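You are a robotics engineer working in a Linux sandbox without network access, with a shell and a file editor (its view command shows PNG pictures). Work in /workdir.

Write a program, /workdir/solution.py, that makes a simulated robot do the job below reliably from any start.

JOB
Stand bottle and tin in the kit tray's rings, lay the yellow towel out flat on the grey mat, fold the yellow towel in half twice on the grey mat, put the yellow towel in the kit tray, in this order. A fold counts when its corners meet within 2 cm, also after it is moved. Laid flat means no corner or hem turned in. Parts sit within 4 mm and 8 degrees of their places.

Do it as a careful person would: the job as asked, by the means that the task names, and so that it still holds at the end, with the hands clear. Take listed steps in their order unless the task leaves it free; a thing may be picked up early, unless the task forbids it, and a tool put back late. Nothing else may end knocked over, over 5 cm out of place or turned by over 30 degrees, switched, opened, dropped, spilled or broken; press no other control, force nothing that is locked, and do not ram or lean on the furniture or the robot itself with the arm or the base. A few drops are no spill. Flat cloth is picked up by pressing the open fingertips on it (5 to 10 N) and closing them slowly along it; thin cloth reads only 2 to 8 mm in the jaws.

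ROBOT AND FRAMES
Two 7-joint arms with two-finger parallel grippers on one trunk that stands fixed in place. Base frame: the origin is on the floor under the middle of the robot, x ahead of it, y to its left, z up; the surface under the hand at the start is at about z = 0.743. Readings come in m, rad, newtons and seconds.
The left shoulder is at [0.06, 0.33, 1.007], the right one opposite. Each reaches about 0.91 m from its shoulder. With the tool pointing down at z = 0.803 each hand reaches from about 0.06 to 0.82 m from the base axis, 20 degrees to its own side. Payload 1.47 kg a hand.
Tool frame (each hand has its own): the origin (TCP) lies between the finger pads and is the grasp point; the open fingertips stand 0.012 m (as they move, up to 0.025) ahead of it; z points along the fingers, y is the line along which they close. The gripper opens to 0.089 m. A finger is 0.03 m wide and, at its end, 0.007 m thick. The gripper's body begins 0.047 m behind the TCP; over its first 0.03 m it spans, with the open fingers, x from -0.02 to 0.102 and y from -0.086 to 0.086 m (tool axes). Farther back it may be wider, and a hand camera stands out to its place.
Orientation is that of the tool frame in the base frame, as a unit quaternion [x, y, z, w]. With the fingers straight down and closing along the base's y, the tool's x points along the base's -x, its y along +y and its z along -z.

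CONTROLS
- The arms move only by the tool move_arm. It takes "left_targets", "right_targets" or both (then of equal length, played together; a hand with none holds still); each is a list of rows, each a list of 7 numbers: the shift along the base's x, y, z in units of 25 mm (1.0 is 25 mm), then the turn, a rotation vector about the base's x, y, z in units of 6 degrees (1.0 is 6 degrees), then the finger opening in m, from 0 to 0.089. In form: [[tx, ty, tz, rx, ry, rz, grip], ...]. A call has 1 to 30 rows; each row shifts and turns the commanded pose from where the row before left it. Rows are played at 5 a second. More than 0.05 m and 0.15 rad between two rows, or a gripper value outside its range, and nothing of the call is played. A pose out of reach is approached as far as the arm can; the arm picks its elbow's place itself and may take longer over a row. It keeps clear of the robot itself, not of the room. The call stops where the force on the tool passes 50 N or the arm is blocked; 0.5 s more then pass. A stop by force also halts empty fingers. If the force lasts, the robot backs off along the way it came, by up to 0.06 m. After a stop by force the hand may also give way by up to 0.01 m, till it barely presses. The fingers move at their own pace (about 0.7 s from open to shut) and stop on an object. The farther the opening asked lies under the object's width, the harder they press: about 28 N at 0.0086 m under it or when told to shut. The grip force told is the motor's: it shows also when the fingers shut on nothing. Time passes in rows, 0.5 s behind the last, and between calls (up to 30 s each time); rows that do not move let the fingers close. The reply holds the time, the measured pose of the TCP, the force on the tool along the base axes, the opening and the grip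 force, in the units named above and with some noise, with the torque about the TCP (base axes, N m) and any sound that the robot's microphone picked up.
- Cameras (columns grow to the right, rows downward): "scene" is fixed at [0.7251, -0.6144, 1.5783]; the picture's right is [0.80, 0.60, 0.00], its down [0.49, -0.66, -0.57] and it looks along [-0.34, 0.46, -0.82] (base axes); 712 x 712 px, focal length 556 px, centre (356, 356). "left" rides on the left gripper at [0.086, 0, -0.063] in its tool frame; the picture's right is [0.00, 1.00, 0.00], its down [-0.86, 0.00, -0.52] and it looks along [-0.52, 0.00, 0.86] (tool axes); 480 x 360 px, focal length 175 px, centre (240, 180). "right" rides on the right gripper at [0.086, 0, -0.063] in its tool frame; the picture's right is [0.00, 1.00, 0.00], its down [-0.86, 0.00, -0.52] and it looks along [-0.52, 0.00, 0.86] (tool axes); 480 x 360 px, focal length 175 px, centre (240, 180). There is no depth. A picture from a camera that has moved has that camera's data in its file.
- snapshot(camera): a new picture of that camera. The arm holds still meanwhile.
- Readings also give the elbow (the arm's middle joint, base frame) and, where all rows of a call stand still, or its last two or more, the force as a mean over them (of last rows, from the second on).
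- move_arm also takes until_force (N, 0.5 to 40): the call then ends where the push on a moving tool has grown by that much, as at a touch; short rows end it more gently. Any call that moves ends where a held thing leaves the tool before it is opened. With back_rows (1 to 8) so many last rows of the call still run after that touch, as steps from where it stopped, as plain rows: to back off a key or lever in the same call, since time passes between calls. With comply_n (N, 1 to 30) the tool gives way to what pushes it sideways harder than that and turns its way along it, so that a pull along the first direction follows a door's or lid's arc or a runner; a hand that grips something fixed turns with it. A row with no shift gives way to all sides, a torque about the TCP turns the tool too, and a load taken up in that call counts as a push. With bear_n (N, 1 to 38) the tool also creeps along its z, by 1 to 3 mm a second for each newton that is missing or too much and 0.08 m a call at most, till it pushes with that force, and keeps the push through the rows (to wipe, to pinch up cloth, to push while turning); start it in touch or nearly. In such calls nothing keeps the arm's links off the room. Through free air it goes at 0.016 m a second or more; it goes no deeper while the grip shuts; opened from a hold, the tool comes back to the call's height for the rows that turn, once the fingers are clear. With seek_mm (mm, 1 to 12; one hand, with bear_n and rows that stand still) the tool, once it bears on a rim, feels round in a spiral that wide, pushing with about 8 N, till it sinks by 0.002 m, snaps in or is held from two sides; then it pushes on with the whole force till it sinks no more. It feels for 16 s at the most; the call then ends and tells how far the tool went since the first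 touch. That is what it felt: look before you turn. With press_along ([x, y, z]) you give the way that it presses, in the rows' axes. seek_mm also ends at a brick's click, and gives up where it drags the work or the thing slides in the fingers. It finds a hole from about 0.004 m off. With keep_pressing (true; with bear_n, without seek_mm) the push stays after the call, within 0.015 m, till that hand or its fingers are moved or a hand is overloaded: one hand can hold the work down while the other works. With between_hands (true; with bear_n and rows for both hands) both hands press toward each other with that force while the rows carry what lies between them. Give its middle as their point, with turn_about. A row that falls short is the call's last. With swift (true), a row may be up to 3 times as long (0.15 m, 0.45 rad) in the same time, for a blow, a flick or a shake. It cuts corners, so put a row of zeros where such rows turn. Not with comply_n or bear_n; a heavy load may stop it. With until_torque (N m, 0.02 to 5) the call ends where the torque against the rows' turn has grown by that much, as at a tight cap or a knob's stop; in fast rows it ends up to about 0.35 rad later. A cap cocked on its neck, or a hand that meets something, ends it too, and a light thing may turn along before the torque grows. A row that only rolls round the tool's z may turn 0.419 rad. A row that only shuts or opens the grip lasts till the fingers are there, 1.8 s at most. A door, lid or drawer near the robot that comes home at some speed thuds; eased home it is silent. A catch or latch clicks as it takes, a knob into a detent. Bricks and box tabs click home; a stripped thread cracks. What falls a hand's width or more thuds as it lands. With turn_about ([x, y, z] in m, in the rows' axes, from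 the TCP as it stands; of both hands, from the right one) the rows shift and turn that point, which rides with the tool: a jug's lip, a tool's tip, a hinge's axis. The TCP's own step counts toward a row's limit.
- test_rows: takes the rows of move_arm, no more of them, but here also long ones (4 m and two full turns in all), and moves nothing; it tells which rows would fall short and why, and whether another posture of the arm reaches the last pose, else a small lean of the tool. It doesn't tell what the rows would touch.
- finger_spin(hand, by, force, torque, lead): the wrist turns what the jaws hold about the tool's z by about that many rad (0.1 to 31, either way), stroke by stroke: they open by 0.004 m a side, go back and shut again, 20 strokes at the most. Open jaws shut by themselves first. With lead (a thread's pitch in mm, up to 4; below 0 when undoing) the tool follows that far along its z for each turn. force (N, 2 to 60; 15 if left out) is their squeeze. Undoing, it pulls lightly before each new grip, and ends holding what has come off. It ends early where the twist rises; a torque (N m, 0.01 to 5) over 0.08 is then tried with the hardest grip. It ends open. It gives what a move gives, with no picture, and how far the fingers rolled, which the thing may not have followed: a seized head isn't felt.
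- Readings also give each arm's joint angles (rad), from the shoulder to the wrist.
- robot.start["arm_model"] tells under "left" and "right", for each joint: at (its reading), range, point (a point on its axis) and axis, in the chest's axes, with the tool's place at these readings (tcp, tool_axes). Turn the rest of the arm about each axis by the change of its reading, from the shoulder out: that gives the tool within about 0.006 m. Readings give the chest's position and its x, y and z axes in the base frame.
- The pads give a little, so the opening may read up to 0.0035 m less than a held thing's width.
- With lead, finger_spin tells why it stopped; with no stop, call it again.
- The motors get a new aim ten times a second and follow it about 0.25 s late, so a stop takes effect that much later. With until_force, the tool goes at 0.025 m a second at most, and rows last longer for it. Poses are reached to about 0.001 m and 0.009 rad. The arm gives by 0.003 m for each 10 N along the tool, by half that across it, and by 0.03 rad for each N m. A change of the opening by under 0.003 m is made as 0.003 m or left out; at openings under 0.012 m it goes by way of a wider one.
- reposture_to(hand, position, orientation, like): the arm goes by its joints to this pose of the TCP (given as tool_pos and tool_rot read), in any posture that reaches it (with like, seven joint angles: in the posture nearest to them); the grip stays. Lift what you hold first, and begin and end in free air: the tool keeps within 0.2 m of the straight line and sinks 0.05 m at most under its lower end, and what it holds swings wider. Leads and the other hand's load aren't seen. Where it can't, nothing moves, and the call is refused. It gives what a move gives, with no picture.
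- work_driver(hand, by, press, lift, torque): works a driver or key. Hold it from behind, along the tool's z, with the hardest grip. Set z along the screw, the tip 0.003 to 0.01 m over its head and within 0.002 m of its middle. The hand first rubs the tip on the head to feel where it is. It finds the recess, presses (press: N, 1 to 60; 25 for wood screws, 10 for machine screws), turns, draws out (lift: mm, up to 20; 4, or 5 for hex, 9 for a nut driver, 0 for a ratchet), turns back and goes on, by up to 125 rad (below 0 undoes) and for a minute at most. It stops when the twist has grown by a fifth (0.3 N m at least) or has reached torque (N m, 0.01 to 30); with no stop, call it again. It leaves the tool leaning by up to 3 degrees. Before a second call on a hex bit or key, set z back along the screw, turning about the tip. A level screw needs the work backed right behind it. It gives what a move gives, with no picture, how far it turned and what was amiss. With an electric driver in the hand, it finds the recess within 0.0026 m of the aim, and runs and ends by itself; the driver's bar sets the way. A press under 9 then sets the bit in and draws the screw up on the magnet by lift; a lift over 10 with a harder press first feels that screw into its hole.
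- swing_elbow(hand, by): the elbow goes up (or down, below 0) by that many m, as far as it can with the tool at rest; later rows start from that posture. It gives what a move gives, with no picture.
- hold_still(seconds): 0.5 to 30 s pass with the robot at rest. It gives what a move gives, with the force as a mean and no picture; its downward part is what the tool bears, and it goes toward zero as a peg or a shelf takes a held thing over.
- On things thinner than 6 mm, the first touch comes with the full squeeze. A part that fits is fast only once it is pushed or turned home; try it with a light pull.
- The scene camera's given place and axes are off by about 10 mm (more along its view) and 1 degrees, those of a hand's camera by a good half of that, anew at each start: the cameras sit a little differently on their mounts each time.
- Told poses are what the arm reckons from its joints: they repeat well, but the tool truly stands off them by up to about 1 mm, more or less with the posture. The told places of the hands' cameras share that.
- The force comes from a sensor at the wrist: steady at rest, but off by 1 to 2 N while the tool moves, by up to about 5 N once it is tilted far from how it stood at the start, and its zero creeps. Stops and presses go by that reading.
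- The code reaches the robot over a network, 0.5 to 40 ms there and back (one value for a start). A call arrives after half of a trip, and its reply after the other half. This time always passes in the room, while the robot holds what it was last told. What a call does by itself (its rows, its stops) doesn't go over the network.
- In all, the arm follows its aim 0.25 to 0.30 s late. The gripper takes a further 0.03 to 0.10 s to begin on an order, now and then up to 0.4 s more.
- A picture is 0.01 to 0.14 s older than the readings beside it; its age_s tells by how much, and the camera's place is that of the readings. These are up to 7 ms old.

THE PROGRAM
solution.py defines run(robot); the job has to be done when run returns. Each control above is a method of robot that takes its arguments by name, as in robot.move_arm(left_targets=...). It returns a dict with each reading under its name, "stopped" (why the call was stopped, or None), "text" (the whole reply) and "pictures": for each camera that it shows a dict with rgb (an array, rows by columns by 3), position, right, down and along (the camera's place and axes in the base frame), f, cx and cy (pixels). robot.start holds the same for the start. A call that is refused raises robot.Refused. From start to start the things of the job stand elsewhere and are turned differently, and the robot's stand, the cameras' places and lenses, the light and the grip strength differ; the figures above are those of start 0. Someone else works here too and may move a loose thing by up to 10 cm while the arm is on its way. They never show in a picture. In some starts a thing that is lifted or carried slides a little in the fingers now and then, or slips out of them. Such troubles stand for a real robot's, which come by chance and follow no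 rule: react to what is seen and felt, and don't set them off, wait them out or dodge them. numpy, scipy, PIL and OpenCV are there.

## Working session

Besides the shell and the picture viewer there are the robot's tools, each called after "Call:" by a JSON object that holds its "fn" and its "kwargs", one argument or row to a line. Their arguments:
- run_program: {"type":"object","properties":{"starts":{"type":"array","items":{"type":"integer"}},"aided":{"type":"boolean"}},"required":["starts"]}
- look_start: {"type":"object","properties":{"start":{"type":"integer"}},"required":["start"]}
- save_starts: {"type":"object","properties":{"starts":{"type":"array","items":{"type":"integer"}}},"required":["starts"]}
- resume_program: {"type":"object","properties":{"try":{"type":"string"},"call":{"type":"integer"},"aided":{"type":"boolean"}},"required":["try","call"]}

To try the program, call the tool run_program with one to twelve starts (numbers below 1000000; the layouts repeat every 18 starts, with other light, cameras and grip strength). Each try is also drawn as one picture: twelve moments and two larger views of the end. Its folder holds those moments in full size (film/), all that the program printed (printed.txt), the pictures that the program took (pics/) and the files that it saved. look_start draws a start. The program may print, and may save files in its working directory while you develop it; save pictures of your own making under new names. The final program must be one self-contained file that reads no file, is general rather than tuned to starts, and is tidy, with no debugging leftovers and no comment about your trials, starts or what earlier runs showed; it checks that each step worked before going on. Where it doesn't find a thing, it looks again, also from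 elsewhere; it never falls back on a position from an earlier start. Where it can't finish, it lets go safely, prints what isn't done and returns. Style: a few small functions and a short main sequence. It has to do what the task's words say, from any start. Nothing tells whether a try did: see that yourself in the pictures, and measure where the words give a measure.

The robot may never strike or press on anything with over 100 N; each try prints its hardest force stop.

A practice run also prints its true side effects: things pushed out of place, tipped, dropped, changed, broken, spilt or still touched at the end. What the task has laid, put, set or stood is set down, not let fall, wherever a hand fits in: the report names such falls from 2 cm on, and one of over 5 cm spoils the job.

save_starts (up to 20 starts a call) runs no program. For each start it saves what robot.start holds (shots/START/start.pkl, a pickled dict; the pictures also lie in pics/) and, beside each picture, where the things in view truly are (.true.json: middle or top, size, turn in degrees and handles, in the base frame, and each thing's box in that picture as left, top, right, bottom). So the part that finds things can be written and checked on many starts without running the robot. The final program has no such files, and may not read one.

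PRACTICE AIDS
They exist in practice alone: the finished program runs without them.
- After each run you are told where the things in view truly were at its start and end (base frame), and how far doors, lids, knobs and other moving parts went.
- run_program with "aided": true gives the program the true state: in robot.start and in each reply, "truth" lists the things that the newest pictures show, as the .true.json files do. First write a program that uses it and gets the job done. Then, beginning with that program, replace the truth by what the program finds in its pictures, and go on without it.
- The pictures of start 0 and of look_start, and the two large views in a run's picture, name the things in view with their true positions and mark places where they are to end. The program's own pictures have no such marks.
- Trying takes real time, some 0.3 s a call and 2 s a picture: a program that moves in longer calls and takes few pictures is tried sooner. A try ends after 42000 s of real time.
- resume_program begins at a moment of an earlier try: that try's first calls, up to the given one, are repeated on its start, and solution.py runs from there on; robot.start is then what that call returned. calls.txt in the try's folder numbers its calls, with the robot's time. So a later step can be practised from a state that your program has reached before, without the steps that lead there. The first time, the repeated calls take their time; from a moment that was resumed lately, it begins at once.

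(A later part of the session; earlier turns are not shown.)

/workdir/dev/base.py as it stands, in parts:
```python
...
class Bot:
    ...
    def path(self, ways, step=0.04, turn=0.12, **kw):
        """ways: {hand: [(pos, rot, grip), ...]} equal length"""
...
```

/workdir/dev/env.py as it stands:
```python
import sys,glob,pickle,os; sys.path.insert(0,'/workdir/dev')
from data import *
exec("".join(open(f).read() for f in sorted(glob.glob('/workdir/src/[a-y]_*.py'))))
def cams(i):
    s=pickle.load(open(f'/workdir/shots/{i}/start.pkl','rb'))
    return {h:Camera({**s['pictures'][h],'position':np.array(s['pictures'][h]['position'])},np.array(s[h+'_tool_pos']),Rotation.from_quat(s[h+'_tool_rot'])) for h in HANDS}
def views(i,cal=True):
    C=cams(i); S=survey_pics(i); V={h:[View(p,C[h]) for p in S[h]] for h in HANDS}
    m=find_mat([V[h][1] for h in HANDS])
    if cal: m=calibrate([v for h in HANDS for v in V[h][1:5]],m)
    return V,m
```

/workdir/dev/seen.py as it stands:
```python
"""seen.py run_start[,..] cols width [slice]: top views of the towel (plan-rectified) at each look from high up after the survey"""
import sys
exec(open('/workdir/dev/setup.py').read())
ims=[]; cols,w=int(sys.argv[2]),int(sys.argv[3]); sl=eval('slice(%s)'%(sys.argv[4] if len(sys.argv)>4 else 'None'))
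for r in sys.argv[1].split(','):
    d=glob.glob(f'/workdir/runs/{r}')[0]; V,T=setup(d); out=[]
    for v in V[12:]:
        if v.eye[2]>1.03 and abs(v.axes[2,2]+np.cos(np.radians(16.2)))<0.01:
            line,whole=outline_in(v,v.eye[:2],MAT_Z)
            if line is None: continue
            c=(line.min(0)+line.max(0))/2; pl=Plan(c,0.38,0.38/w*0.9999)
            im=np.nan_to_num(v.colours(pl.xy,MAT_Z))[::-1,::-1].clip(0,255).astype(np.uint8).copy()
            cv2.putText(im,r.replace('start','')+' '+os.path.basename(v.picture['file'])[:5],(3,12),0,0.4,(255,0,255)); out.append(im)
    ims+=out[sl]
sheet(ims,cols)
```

Call:
{"fn": "run_program", "kwargs": {
  "starts": [78,79,80,81,82,83,84,85,86,87,88,89]
}}

```text
start 78: the program ran to its end; ended at 702 s after 425 calls; force stops 0; side effects: none; picture: runs/100_start78/film.png
truly, at the start (base frame, m): polish bottle middle [0.773, 0.082, 0.801], turned -170.0 degrees; wax tin middle [0.69, 0.185, 0.76], turned 98.0 degrees; yellow towel middle [0.523, 0.149, 0.757], its own corners [[0.465, 0.263, 0.752], [0.515, 0.179, 0.741], [0.451, 0.023, 0.778], [0.638, 0.136, 0.741]], 32% lying open; grey mat top [0.595, -0.145, 0.743], turned -90.0 degrees; kit tray top [0.548, -0.463, 0.744], turned -90.0 degrees; kit tray middle [0.581, -0.463, 0.757], turned -90.0 degrees
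truly, at the end (base frame, m): polish bottle middle [0.693, -0.508, 0.805], turned -169.0 degrees; wax tin middle [0.693, -0.409, 0.764], turned 99.0 degrees; yellow towel middle [0.551, -0.456, 0.748], its own corners [[0.482, -0.385, 0.748], [0.482, -0.39, 0.745], [0.48, -0.383, 0.746], [0.485, -0.384, 0.748]], 27% lying open; grey mat top [0.595, -0.145, 0.743], turned -90.0 degrees; kit tray top [0.548, -0.463, 0.744], turned -90.0 degrees; kit tray middle [0.581, -0.463, 0.757], turned -90.0 degrees

start 79: the program ran to its end; ended at 392 s after 246 calls; force stops 0; side effects: none; picture: runs/100_start79/film.png
truly, at the start (base frame, m): polish bottle middle [0.748, 0.154, 0.801], turned 49.0 degrees; wax tin middle [0.687, 0.246, 0.76], turned 42.0 degrees; yellow towel middle [0.399, 0.289, 0.759], its own corners [[0.367, 0.412, 0.746], [0.408, 0.316, 0.741], [0.297, 0.175, 0.746], [0.462, 0.195, 0.741]], 28% lying open; grey mat top [0.495, 0.005, 0.743], turned -90.0 degrees; kit tray top [0.448, -0.313, 0.744], turned -90.0 degrees; kit tray middle [0.481, -0.313, 0.757], turned -90.0 degrees
truly, at the end (base frame, m): polish bottle middle [0.588, -0.348, 0.805], turned 54.0 degrees; wax tin middle [0.587, -0.249, 0.764], turned 43.0 degrees; yellow towel middle [0.442, -0.301, 0.748], its own corners [[0.371, -0.229, 0.749], [0.376, -0.233, 0.745], [0.375, -0.232, 0.746], [0.373, -0.228, 0.748]], 27% lying open; grey mat top [0.495, 0.005, 0.743], turned -90.0 degrees; kit tray top [0.442, -0.308, 0.744], turned -89.0 degrees; kit tray middle [0.475, -0.307, 0.757], turned -89.0 degrees

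start 80: the program ran to its end; ended at 700 s after 412 calls; force stops 0; side effects: none; picture: runs/100_start80/film.png
truly, at the start (base frame, m): polish bottle middle [0.78, 0.053, 0.801], turned -105.0 degrees; wax tin middle [0.73, 0.181, 0.76], turned 85.0 degrees; yellow towel middle [0.362, 0.205, 0.757], its own corners [[0.356, 0.321, 0.744], [0.374, 0.238, 0.741], [0.232, 0.171, 0.74], [0.422, 0.088, 0.746]], 30% lying open; grey mat top [0.445, -0.045, 0.743], turned -90.0 degrees; kit tray top [0.398, -0.363, 0.744], turned -90.0 degrees; kit tray middle [0.431, -0.363, 0.757], turned -90.0 degrees
truly, at the end (base frame, m): polish bottle middle [0.545, -0.408, 0.805], turned -104.0 degrees; wax tin middle [0.544, -0.308, 0.764], turned 81.0 degrees; yellow towel middle [0.398, -0.358, 0.748], its own corners [[0.324, -0.294, 0.745], [0.326, -0.287, 0.75], [0.33, -0.287, 0.754], [0.341, -0.29, 0.751]], 26% lying open; grey mat top [0.445, -0.045, 0.743], turned -90.0 degrees; kit tray top [0.398, -0.363, 0.744], turned -90.0 degrees; kit tray middle [0.431, -0.363, 0.757], turned -90.0 degrees

start 81: the program ran to its end; ended at 869 s after 496 calls; force stops 0; side effects: none; picture: runs/100_start81/film.png
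truly, at the start (base frame, m): polish bottle middle [0.6, 0.387, 0.801], turned -93.0 degrees; wax tin middle [0.655, 0.301, 0.76], turned -116.0 degrees; yellow towel middle [0.461, 0.377, 0.756], its own corners [[0.405, 0.49, 0.752], [0.448, 0.403, 0.741], [0.35, 0.267, 0.741], [0.557, 0.338, 0.742]], 34% lying open; grey mat top [0.495, 0.055, 0.743], turned -90.0 degrees; kit tray top [0.448, -0.263, 0.744], turned -90.0 degrees; kit tray middle [0.48, -0.263, 0.757], turned -90.0 degrees
truly, at the end (base frame, m): polish bottle middle [0.594, -0.308, 0.805], turned -93.0 degrees; wax tin middle [0.593, -0.208, 0.764], turned -117.0 degrees; yellow towel middle [0.45, -0.259, 0.748], its own corners [[0.382, -0.188, 0.746], [0.383, -0.186, 0.747], [0.381, -0.188, 0.749], [0.384, -0.192, 0.745]], 25% lying open; grey mat top [0.495, 0.055, 0.743], turned -90.0 degrees; kit tray top [0.448, -0.263, 0.744], turned -90.0 degrees; kit tray middle [0.481, -0.263, 0.757], turned -90.0 degrees

start 82: the program ran to its end; ended at 686 s after 417 calls; force stops 0; side effects: none; picture: runs/100_start82/film.png
truly, at the start (base frame, m): polish bottle middle [0.806, 0.181, 0.801], turned 40.0 degrees; wax tin middle [0.611, 0.387, 0.76], turned -168.0 degrees; yellow towel middle [0.473, 0.28, 0.757], its own corners [[0.391, 0.377, 0.746], [0.456, 0.328, 0.744], [0.424, 0.145, 0.777], [0.585, 0.224, 0.741]], 32% lying open; grey mat top [0.545, -0.045, 0.743], turned -90.0 degrees; kit tray top [0.498, -0.363, 0.744], turned -90.0 degrees
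truly, at the end (base frame, m): polish bottle middle [0.645, -0.407, 0.805], turned -134.0 degrees; wax tin middle [0.644, -0.306, 0.764], turned -168.0 degrees; yellow towel middle [0.5, -0.356, 0.748], its own corners [[0.43, -0.284, 0.749], [0.433, -0.288, 0.745], [0.432, -0.286, 0.746], [0.432, -0.283, 0.748]], 27% lying open; grey mat top [0.545, -0.045, 0.743], turned -90.0 degrees; kit tray top [0.498, -0.363, 0.744], turned -90.0 degrees; kit tray middle [0.531, -0.363, 0.757], turned -90.0 degrees

start 83: the program ran to its end; ended at 402 s after 259 calls; force stops 0; side effects: none; picture: runs/100_start83/film.png
truly, at the start (base frame, m): polish bottle middle [0.707, 0.098, 0.801], turned -65.0 degrees; wax tin middle [0.605, 0.294, 0.76], turned 21.0 degrees; yellow towel middle [0.345, 0.244, 0.758], its own corners [[0.263, 0.33, 0.745], [0.341, 0.282, 0.741], [0.25, 0.152, 0.761], [0.445, 0.175, 0.743]], 29% lying open; grey mat top [0.445, -0.045, 0.743], turned -90.0 degrees; kit tray top [0.398, -0.363, 0.744], turned -90.0 degrees; kit tray middle [0.431, -0.363, 0.757], turned -90.0 degrees
truly, at the end (base frame, m): polish bottle middle [0.545, -0.408, 0.805], turned -66.0 degrees; wax tin middle [0.542, -0.309, 0.764], turned 43.0 degrees; yellow towel middle [0.397, -0.356, 0.748], its own corners [[0.324, -0.286, 0.75], [0.33, -0.29, 0.745], [0.331, -0.285, 0.746], [0.324, -0.286, 0.748]], 27% lying open; grey mat top [0.445, -0.045, 0.743], turned -90.0 degrees; kit tray top [0.398, -0.363, 0.744], turned -90.0 degrees; kit tray middle [0.431, -0.363, 0.757], turned -90.0 degrees

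start 84: the program ran to its end; ended at 526 s after 340 calls; force stops 0; side effects: none; picture: runs/100_start84/film.png
truly, at the start (base frame, m): polish bottle middle [0.717, 0.183, 0.801], turned 164.0 degrees; wax tin middle [0.698, 0.354, 0.76], turned 144.0 degrees; yellow towel middle [0.529, 0.176, 0.76], its own corners [[0.486, 0.283, 0.741], [0.521, 0.201, 0.741], [0.41, 0.086, 0.744], [0.65, 0.162, 0.741]], 33% lying open; grey mat top [0.545, -0.095, 0.743], turned -90.0 degrees; kit tray top [0.498, -0.413, 0.744], turned -90.0 degrees; kit tray middle [0.531, -0.413, 0.757], turned -90.0 degrees
truly, at the end (base frame, m): polish bottle middle [0.64, -0.452, 0.805], turned -11.0 degrees; wax tin middle [0.637, -0.351, 0.764], turned 146.0 degrees; yellow towel middle [0.492, -0.402, 0.748], its own corners [[0.421, -0.332, 0.75], [0.423, -0.336, 0.745], [0.421, -0.331, 0.746], [0.425, -0.329, 0.749]], 26% lying open; grey mat top [0.545, -0.095, 0.743], turned -90.0 degrees; kit tray top [0.494, -0.411, 0.744], turned -89.0 degrees; kit tray middle [0.526, -0.41, 0.757], turned -89.0 degrees

start 85: the program ran to its end; ended at 433 s after 275 calls; force stops 0; side effects: none; picture: runs/100_start85/film.png
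truly, at the start (base frame, m): polish bottle middle [0.902, 0.147, 0.801], turned -110.0 degrees; wax tin middle [0.752, 0.169, 0.76], turned -151.0 degrees; yellow towel middle [0.511, 0.231, 0.756], its own corners [[0.504, 0.349, 0.789], [0.527, 0.265, 0.741], [0.372, 0.21, 0.732], [0.567, 0.102, 0.742]], 33% lying open; grey mat top [0.595, -0.095, 0.743], turned -90.0 degrees; kit tray top [0.548, -0.413, 0.744], turned -90.0 degrees
truly, at the end (base frame, m): polish bottle middle [0.695, -0.458, 0.805], turned -110.0 degrees; wax tin middle [0.695, -0.357, 0.764], turned -151.0 degrees; yellow towel middle [0.549, -0.407, 0.748], its own corners [[0.479, -0.336, 0.746], [0.483, -0.335, 0.747], [0.481, -0.336, 0.748], [0.483, -0.339, 0.745]], 27% lying open; grey mat top [0.595, -0.095, 0.743], turned -90.0 degrees; kit tray top [0.548, -0.413, 0.744], turned -90.0 degrees; kit tray middle [0.581, -0.413, 0.757], turned -90.0 degrees

start 86: the program ran to its end; ended at 934 s after 543 calls; force stops 0; side effects: none; picture: runs/100_start86/film.png
truly, at the start (base frame, m): polish bottle middle [0.532, 0.326, 0.801], turned -108.0 degrees; wax tin middle [0.679, 0.166, 0.76], turned -47.0 degrees; yellow towel middle [0.368, 0.257, 0.757], its own corners [[0.331, 0.376, 0.743], [0.381, 0.284, 0.741], [0.254, 0.172, 0.741], [0.443, 0.156, 0.741]], 29% lying open; grey mat top [0.445, -0.095, 0.743], turned -90.0 degrees; kit tray top [0.398, -0.413, 0.744], turned -90.0 degrees; kit tray middle [0.431, -0.413, 0.757], turned -90.0 degrees
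truly, at the end (base frame, m): polish bottle middle [0.539, -0.456, 0.805], turned 101.0 degrees; wax tin middle [0.539, -0.357, 0.764], turned -31.0 degrees; yellow towel middle [0.394, -0.406, 0.748], its own corners [[0.327, -0.334, 0.746], [0.326, -0.334, 0.748], [0.324, -0.339, 0.761], [0.326, -0.339, 0.745]], 27% lying open; grey mat top [0.445, -0.095, 0.743], turned -90.0 degrees; kit tray top [0.394, -0.412, 0.744], turned -90.0 degrees; kit tray middle [0.427, -0.412, 0.757], turned -90.0 degrees

start 87: the program ran to its end; ended at 380 s after 251 calls; force stops 0; side effects: none; picture: runs/100_start87/film.png
truly, at the start (base frame, m): polish bottle middle [0.575, 0.135, 0.801], turned -20.0 degrees; wax tin middle [0.62, 0.282, 0.76], turned -37.0 degrees; yellow towel middle [0.358, 0.142, 0.757], its own corners [[0.362, 0.265, 0.748], [0.371, 0.173, 0.741], [0.221, 0.093, 0.747], [0.45, 0.085, 0.741]], 31% lying open; grey mat top [0.445, -0.145, 0.743], turned -90.0 degrees; kit tray top [0.398, -0.463, 0.744], turned -90.0 degrees; kit tray middle [0.43, -0.463, 0.757], turned -90.0 degrees
truly, at the end (base frame, m): polish bottle middle [0.545, -0.508, 0.805], turned -15.0 degrees; wax tin middle [0.543, -0.407, 0.764], turned -34.0 degrees; yellow towel middle [0.398, -0.458, 0.748], its own corners [[0.327, -0.386, 0.749], [0.33, -0.391, 0.745], [0.331, -0.389, 0.746], [0.328, -0.386, 0.748]], 26% lying open; grey mat top [0.445, -0.145, 0.743], turned -90.0 degrees; kit tray top [0.398, -0.463, 0.744], turned -90.0 degrees; kit tray middle [0.431, -0.463, 0.757], turned -90.0 degrees

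start 88: the program ran to its end; ended at 631 s after 382 calls; force stops 0; side effects: none; picture: runs/100_start88/film.png
truly, at the start (base frame, m): polish bottle middle [0.725, 0.194, 0.801], turned -86.0 degrees; wax tin middle [0.66, 0.272, 0.76], turned -86.0 degrees; yellow towel middle [0.373, 0.253, 0.757], its own corners [[0.332, 0.378, 0.752], [0.376, 0.296, 0.741], [0.257, 0.159, 0.758], [0.469, 0.231, 0.742]], 33% lying open; grey mat top [0.445, -0.045, 0.743], turned -90.0 degrees; kit tray top [0.398, -0.363, 0.744], turned -90.0 degrees; kit tray middle [0.43, -0.363, 0.757], turned -90.0 degrees
truly, at the end (base frame, m): polish bottle middle [0.545, -0.407, 0.805], turned -84.0 degrees; wax tin middle [0.544, -0.307, 0.764], turned -86.0 degrees; yellow towel middle [0.396, -0.354, 0.748], its own corners [[0.324, -0.283, 0.747], [0.327, -0.285, 0.749], [0.322, -0.29, 0.745], [0.326, -0.288, 0.746]], 25% lying open; grey mat top [0.445, -0.045, 0.743], turned -90.0 degrees; kit tray top [0.398, -0.363, 0.744], turned -90.0 degrees; kit tray middle [0.431, -0.363, 0.757], turned -90.0 degrees

start 89: the program ran to its end; ended at 405 s after 250 calls; force stops 0; side effects: none; picture: runs/100_start89/film.png
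truly, at the start (base frame, m): polish bottle middle [0.719, 0.126, 0.801], turned 88.0 degrees; wax tin middle [0.582, 0.261, 0.76], turned -32.0 degrees; yellow towel middle [0.407, 0.225, 0.756], its own corners [[0.384, 0.348, 0.741], [0.406, 0.247, 0.741], [0.276, 0.139, 0.734], [0.525, 0.157, 0.742]], 37% lying open; grey mat top [0.495, -0.095, 0.743], turned -90.0 degrees; kit tray top [0.448, -0.413, 0.744], turned -90.0 degrees; kit tray middle [0.481, -0.413, 0.757], turned -90.0 degrees
truly, at the end (base frame, m): polish bottle middle [0.591, -0.458, 0.805], turned 90.0 degrees; wax tin middle [0.591, -0.356, 0.764], turned -33.0 degrees; yellow towel middle [0.449, -0.407, 0.748], its own corners [[0.378, -0.335, 0.749], [0.383, -0.339, 0.745], [0.384, -0.334, 0.746], [0.38, -0.334, 0.748]], 27% lying open; grey mat top [0.495, -0.095, 0.743], turned -90.0 degrees; kit tray top [0.446, -0.413, 0.744], turned -89.0 degrees; kit tray middle [0.479, -0.413, 0.757], turned -89.0 degrees
```

```bash
cd /workdir; for s in $(seq 78 89); do echo "$s: $(cat runs/100_start$s/printed.txt | head -3)"; done; cat > /tmp/end.py <<'EOF'
import numpy as np
E={78:([.693,-.508],[.693,-.409],[.548,-.463,0],[[0.482,-0.385,0.748],[0.482,-0.39,0.745],[0.48,-0.383,0.746],[0.485,-0.384,0.748]]),
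79:([.588,-.348],[.587,-.249],[.442,-.308,1],[[0.371,-0.229,0.749],[0.376,-0.233,0.745],[0.375,-0.232,0.746],[0.373,-0.228,0.748]]),
80:([.545,-.408],[.544,-.308],[.398,-.363,0],[[0.324,-0.294,0.745],[0.326,-0.287,0.75],[0.33,-0.287,0.754],[0.341,-0.29,0.751]]),
81:([.594,-.308],[.593,-.208],[.448,-.263,0],[[0.382,-0.188,0.746],[0.383,-0.186,0.747],[0.381,-0.188,0.749],[0.384,-0.192,0.745]]),
82:([.645,-.407],[.644,-.306],[.498,-.363,0],[[0.43,-0.284,0.749],[0.433,-0.288,0.745],[0.432,-0.286,0.746],[0.432,-0.283,0.748]]),
83:([.545,-.408],[.542,-.309],[.398,-.363,0],[[0.324,-0.286,0.75],[0.33,-0.29,0.745],[0.331,-0.285,0.746],[0.324,-0.286,0.748]]),
84:([.64,-.452],[.637,-.351],[.494,-.411,1],[[0.421,-0.332,0.75],[0.423,-0.336,0.745],[0.421,-0.331,0.746],[0.425,-0.329,0.749]]),
85:([.695,-.458],[.695,-.357],[.548,-.413,0],[[0.479,-0.336,0.746],[0.483,-0.335,0.747],[0.481,-0.336,0.748],[0.483,-0.339,0.745]]),
86:([.539,-.456],[.539,-.357],[.394,-.412,0],[[0.327,-0.334,0.746],[0.326,-0.334,0.748],[0.324,-0.339,0.761],[0.326,-0.339,0.745]]),
87:([.545,-.508],[.543,-.407],[.398,-.463,0],[[0.327,-0.386,0.749],[0.33,-0.391,0.745],[0.331,-0.389,0.746],[0.328,-0.386,0.748]]),
88:([.545,-.407],[.544,-.307],[.398,-.363,0],[[0.324,-0.283,0.747],[0.327,-0.285,0.749],[0.322,-0.29,0.745],[0.326,-0.288,0.746]]),
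89:([.591,-.458],[.591,-.356],[.446,-.413,1],[[0.378,-0.335,0.749],[0.383,-0.339,0.745],[0.384,-0.334,0.746],[0.38,-0.334,0.748]])}
for s,(b,t,tr,c) in E.items():
    a=np.radians(tr[2]); R=np.array([[np.cos(a),-np.sin(a)],[np.sin(a),np.cos(a)]]); c=np.array(c)
    print(s,'bottle %.1f tin %.1f corners %.1f'%(1e3*np.linalg.norm(b-(tr[:2]+R@[.1455,-.045])),1e3*np.linalg.norm(t-(tr[:2]+R@[.1455,.055])),1e3*np.linalg.norm(c[:,None]-c,axis=2).max()))
EOF
python3 /tmp/end.py; cat dev/setup.py
```

```text
78: 
79: 
80: 
81: 
82: 
83: 
84: 
85: 
86: 
87: 
88: 
89: 
78 bottle 0.5 tin 1.1 corners 7.3
79 bottle 2.5 tin 1.5 corners 7.5
80 bottle 1.5 tin 0.5 corners 18.5
81 bottle 0.5 tin 0.5 corners 6.4
82 bottle 1.8 tin 2.1 corners 6.4
83 bottle 1.5 tin 1.8 corners 8.8
84 bottle 1.5 tin 2.9 corners 8.3
85 bottle 1.5 tin 1.8 corners 5.1
86 bottle 1.1 tin 0.5 corners 16.1
87 bottle 1.5 tin 1.1 corners 7.1
88 bottle 1.8 tin 1.1 corners 8.1
89 bottle 2.8 tin 0.7 corners 7.5
exec(open('/workdir/dev/env.py').read())
def log(*a): pass
def setup(d):
    """views of a run with tint and calibration"""
    i=int(d.split('start')[-1]); C=cams(i%18)
    fs=sorted([f for f in glob.glob(d+'/pics/*.png') if 'scene' not in f],key=lambda f:int(os.path.basename(f).split('_')[0]))
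    V=[View(load(f),C['left' if 'left' in os.path.basename(f) else 'right']) for f in fs]
    m=find_mat(V[2:4]); m=calibrate(V[2:12],m)
    return V,Table(m)
np.set_printoptions(suppress=True,precision=4,linewidth=170)
```

```bash
cd /workdir; python3 dev/seen.py 100_start78,100_start79,100_start80,100_start81 8 240
```

```text
(no output)
```

View /tmp/a.png

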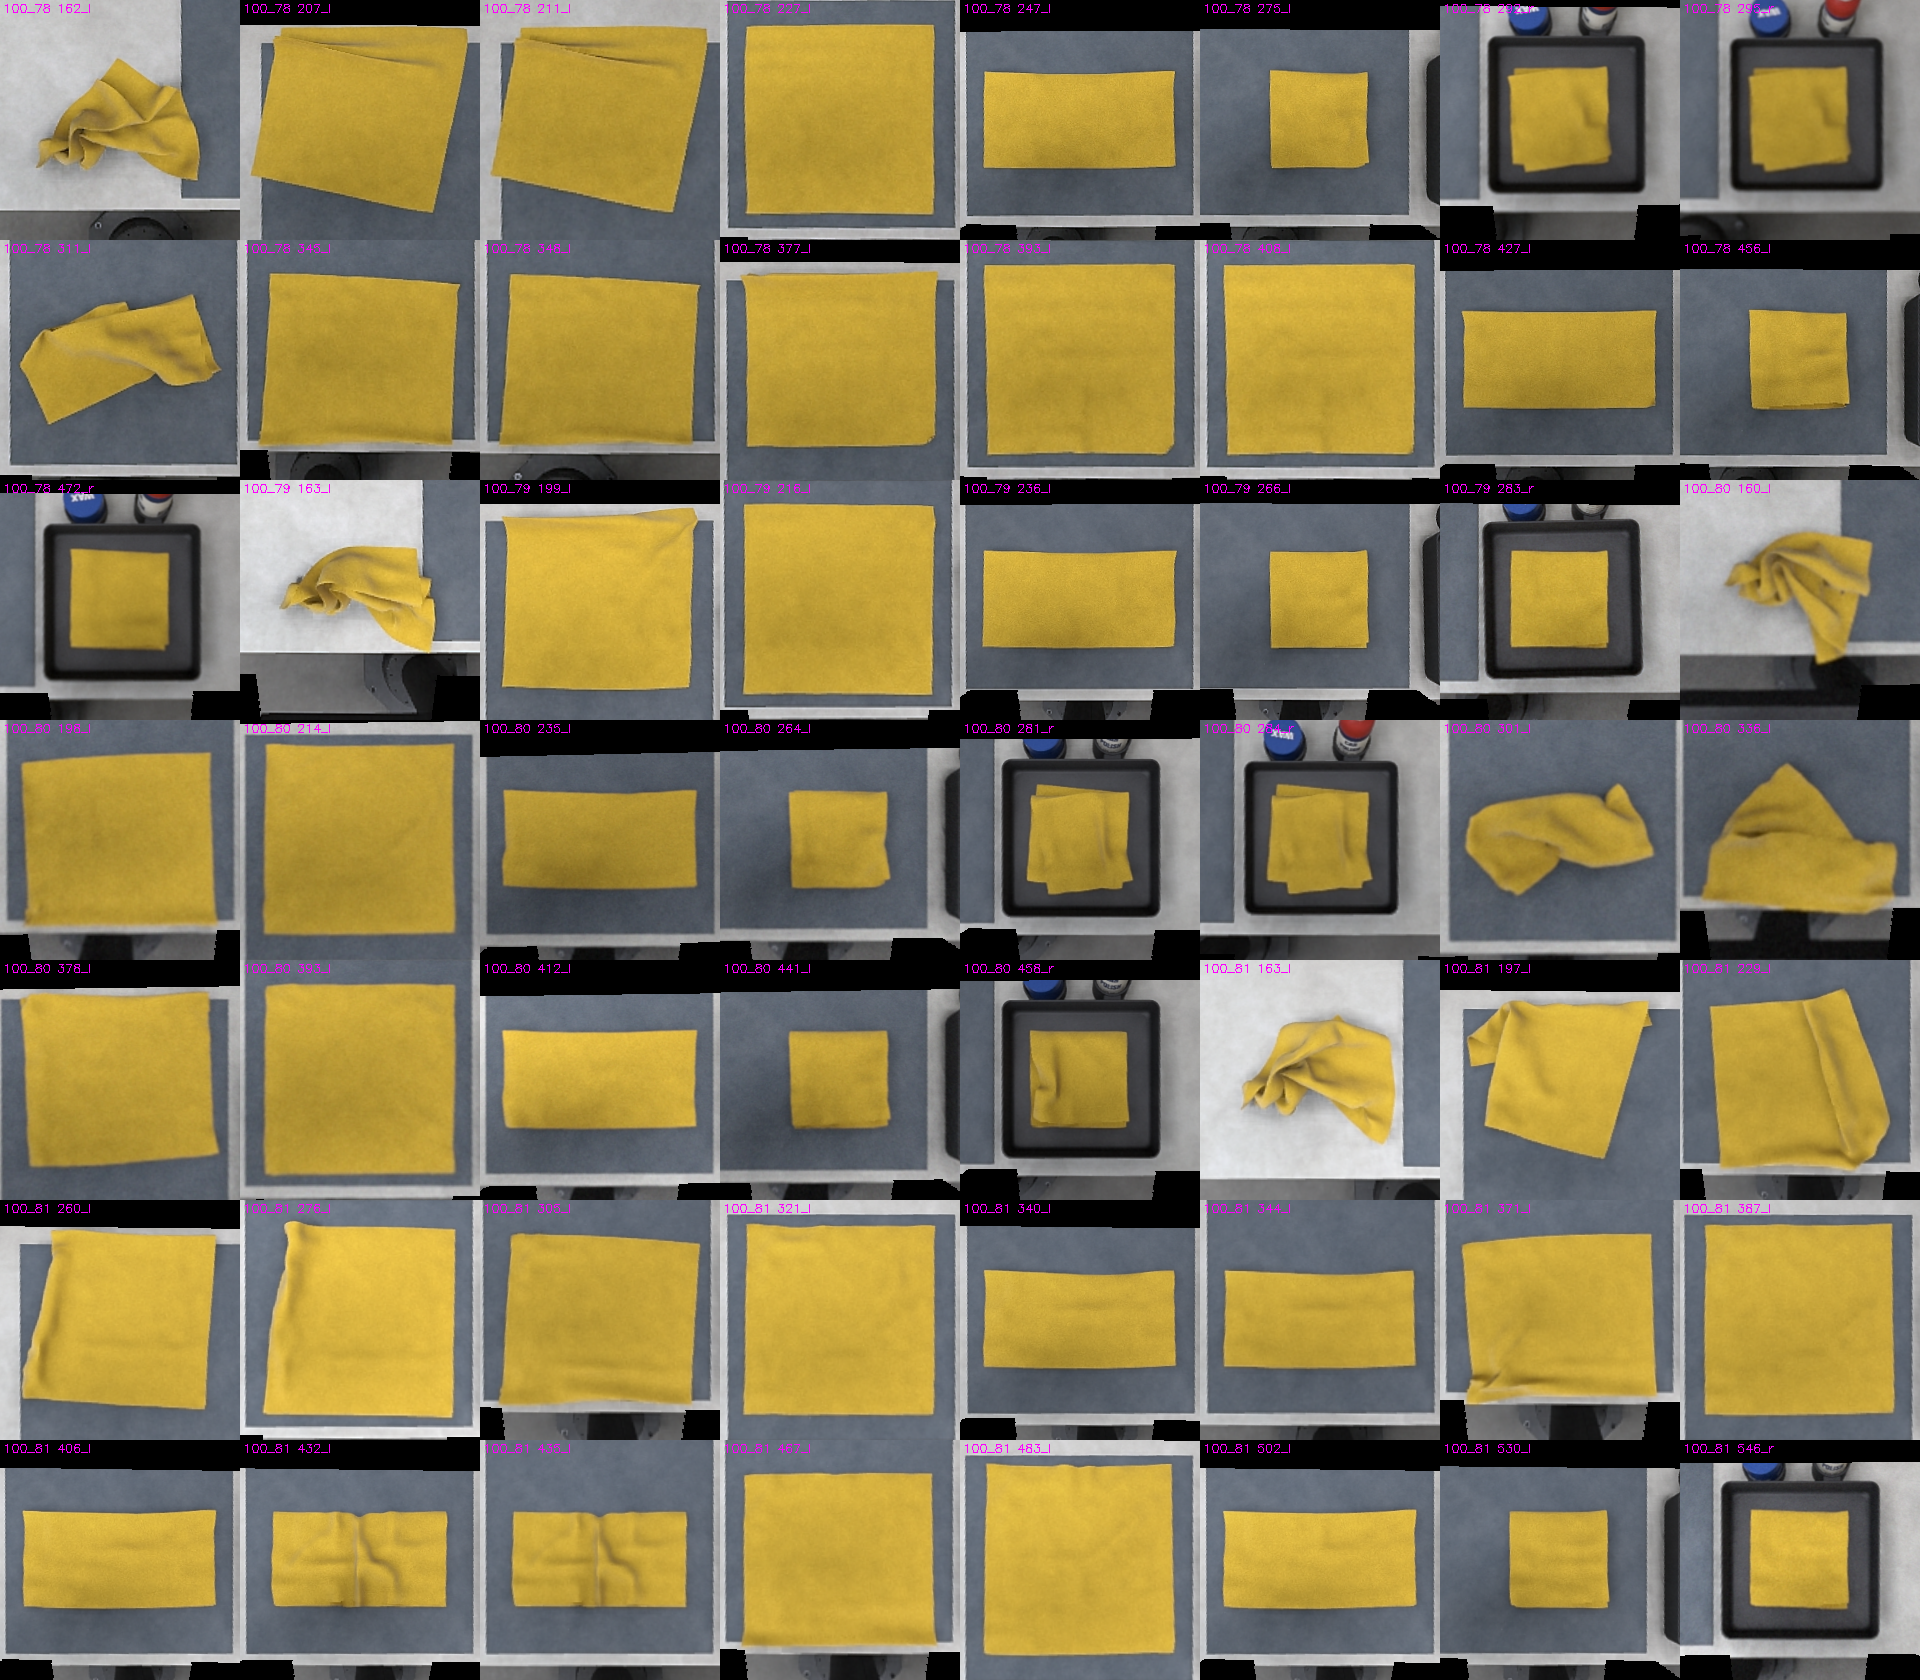

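```bash
cd /workdir; python3 dev/seen.py 100_start82,100_start83,100_start84,100_start85,100_start87,100_start89 8 240; cp /tmp/a.png /tmp/b.png; python3 dev/seen.py 100_start86,100_start88 8 240
```

```text
(no output)
```

View /tmp/b.png

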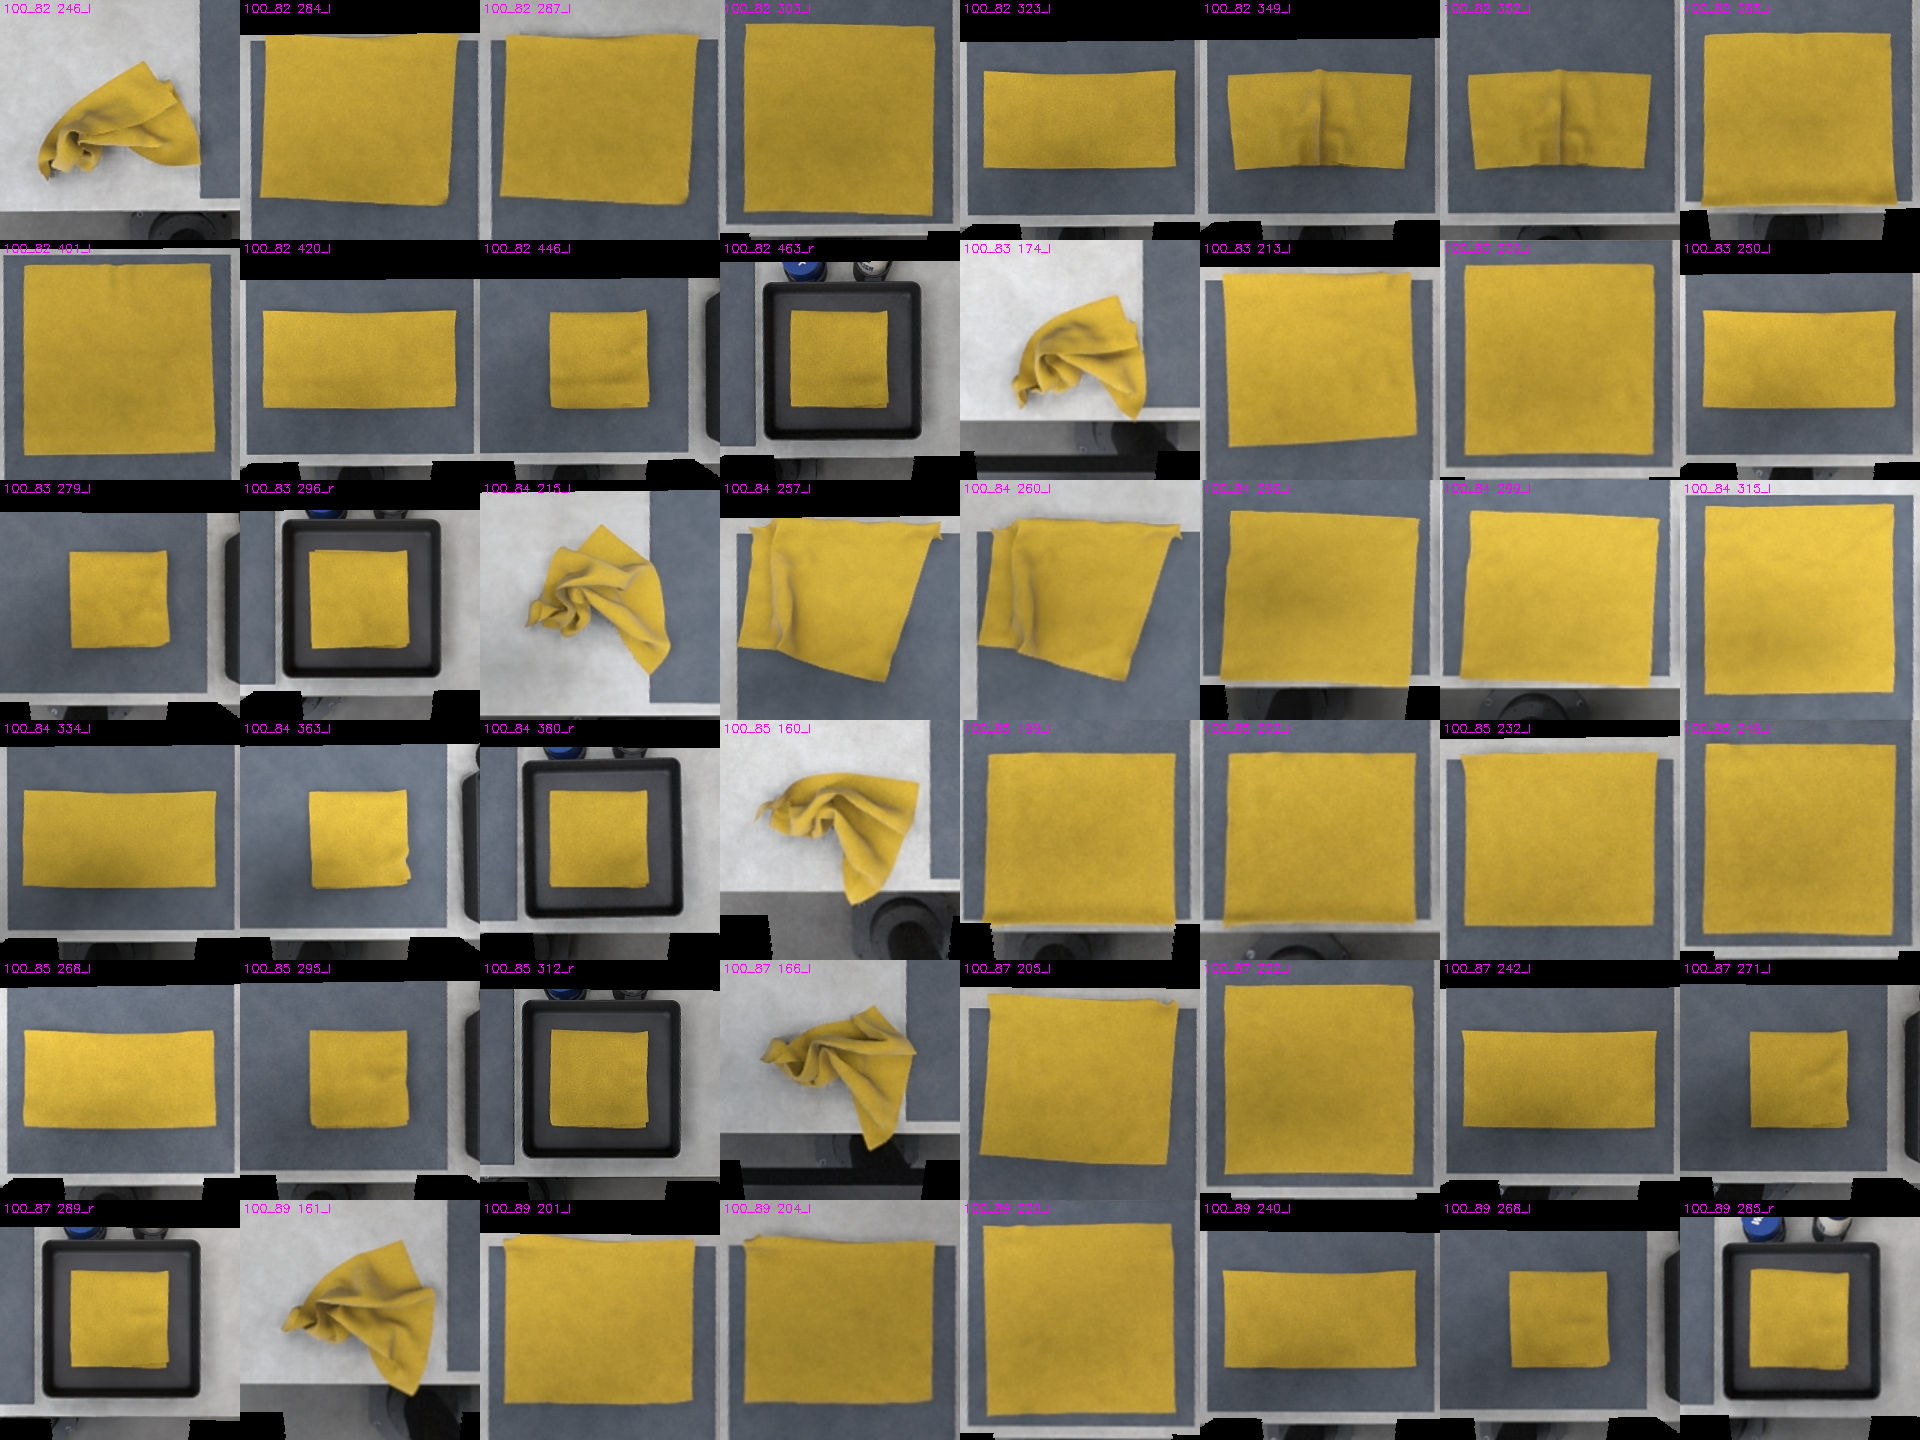

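View /tmp/a.png

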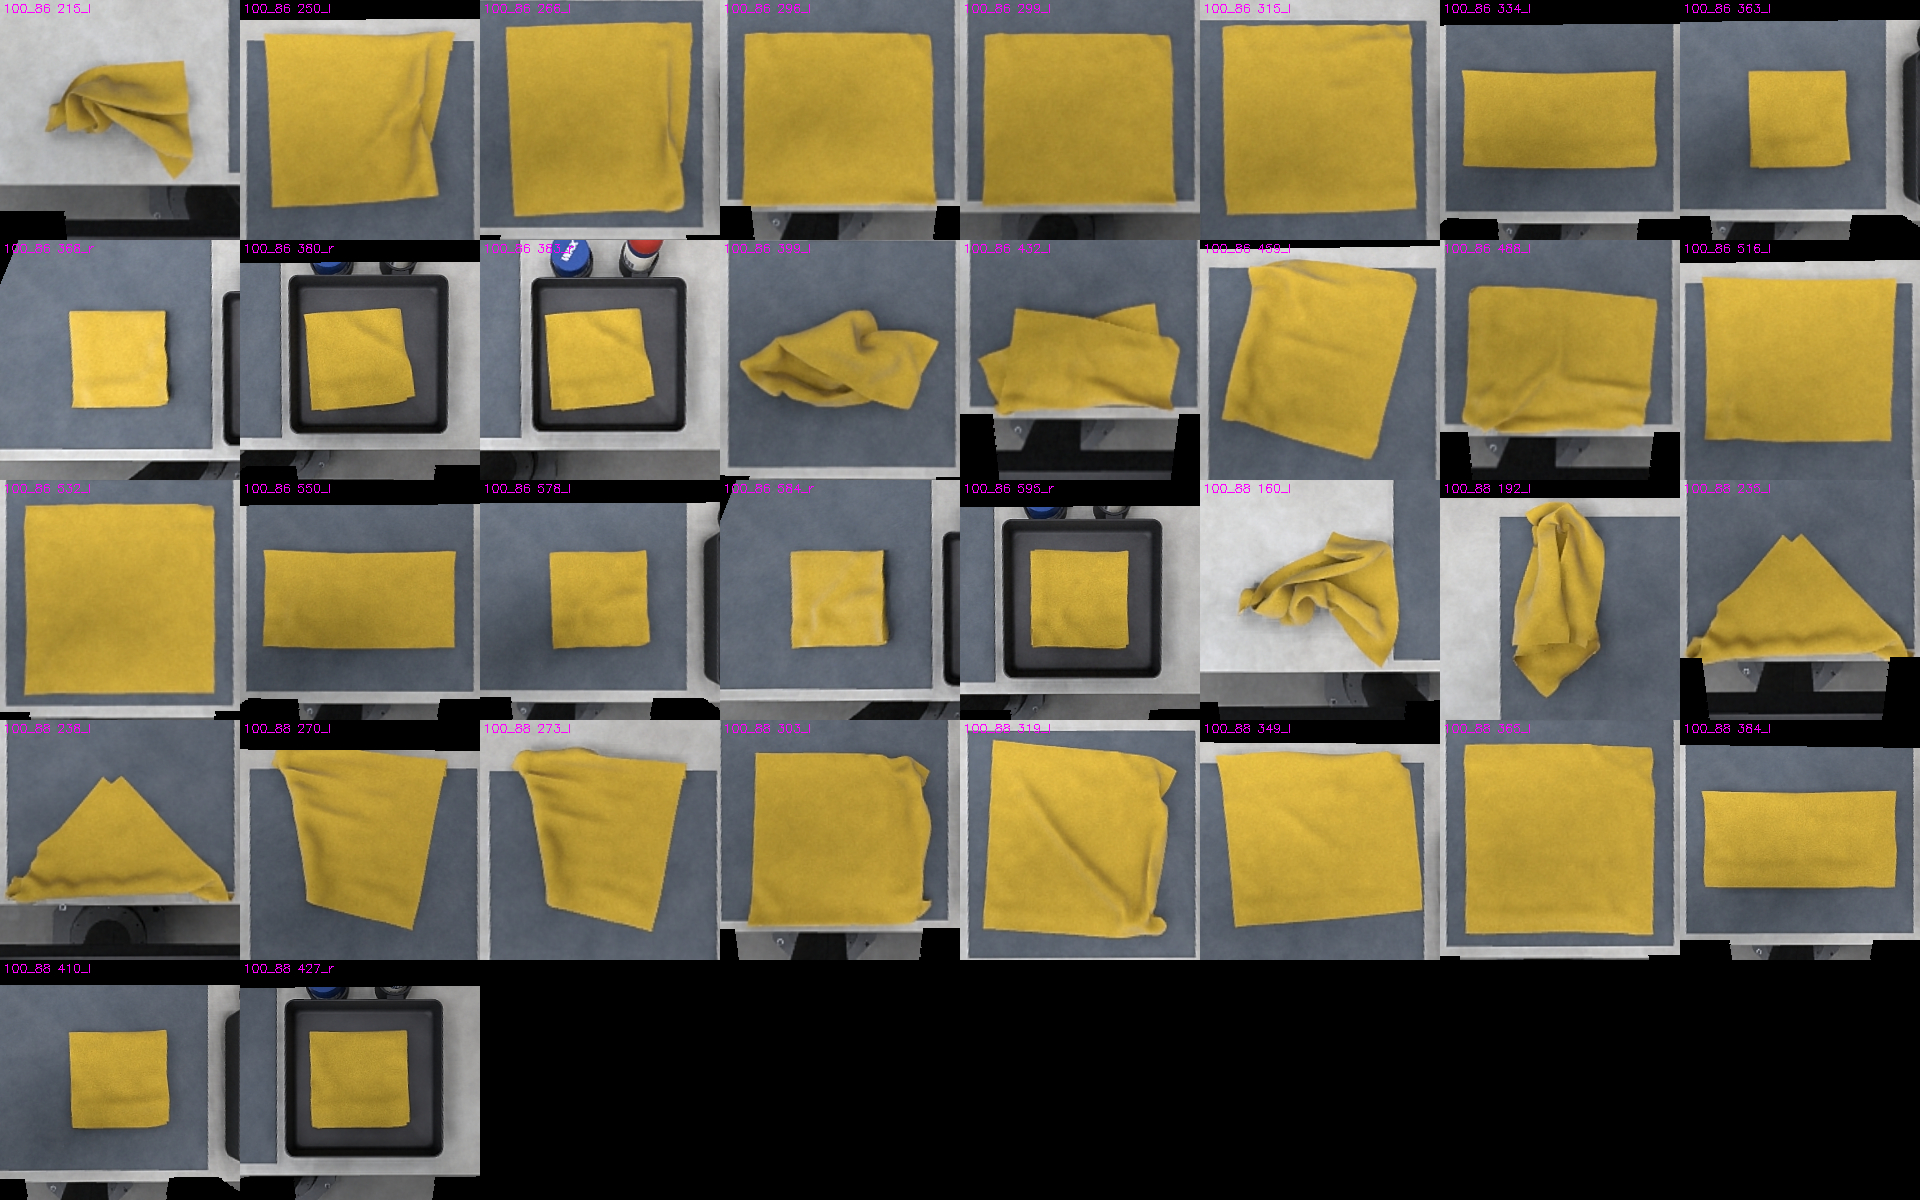

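```bash
cd /workdir; cat > dev/early.py <<'EOF'
"""early.py run_start cols width: the program's pictures between the survey and the first look at the towel"""
import sys,glob,os,cv2,numpy as np
fs=sorted([f for f in glob.glob(f'/workdir/runs/{sys.argv[1]}/pics/*.png') if 'scene' not in f],key=lambda f:int(os.path.basename(f).split('_')[0]))
fs=[f for f in fs[12:] if int(os.path.basename(f).split('_')[0])<int(sys.argv[4])]
cols,w=int(sys.argv[2]),int(sys.argv[3]); ims=[]
for f in fs:
    im=cv2.resize(cv2.imread(f),(w,w*3//4),interpolation=cv2.INTER_AREA); cv2.putText(im,os.path.basename(f)[:5],(3,12),0,.45,(255,0,255)); ims.append(im)
while len(ims)%cols: ims.append(ims[0]*0)
cv2.imwrite('/tmp/a.png',np.vstack([np.hstack(ims[i:i+cols]) for i in range(0,len(ims),cols)]))
EOF
python3 dev/early.py 100_start82 6 300 246; cp /tmp/a.png /tmp/b.png; python3 dev/early.py 100_start84 6 300 215; cp /tmp/a.png /tmp/c.png; python3 dev/early.py 100_start86 6 300 215
```

```text
(no output)
```

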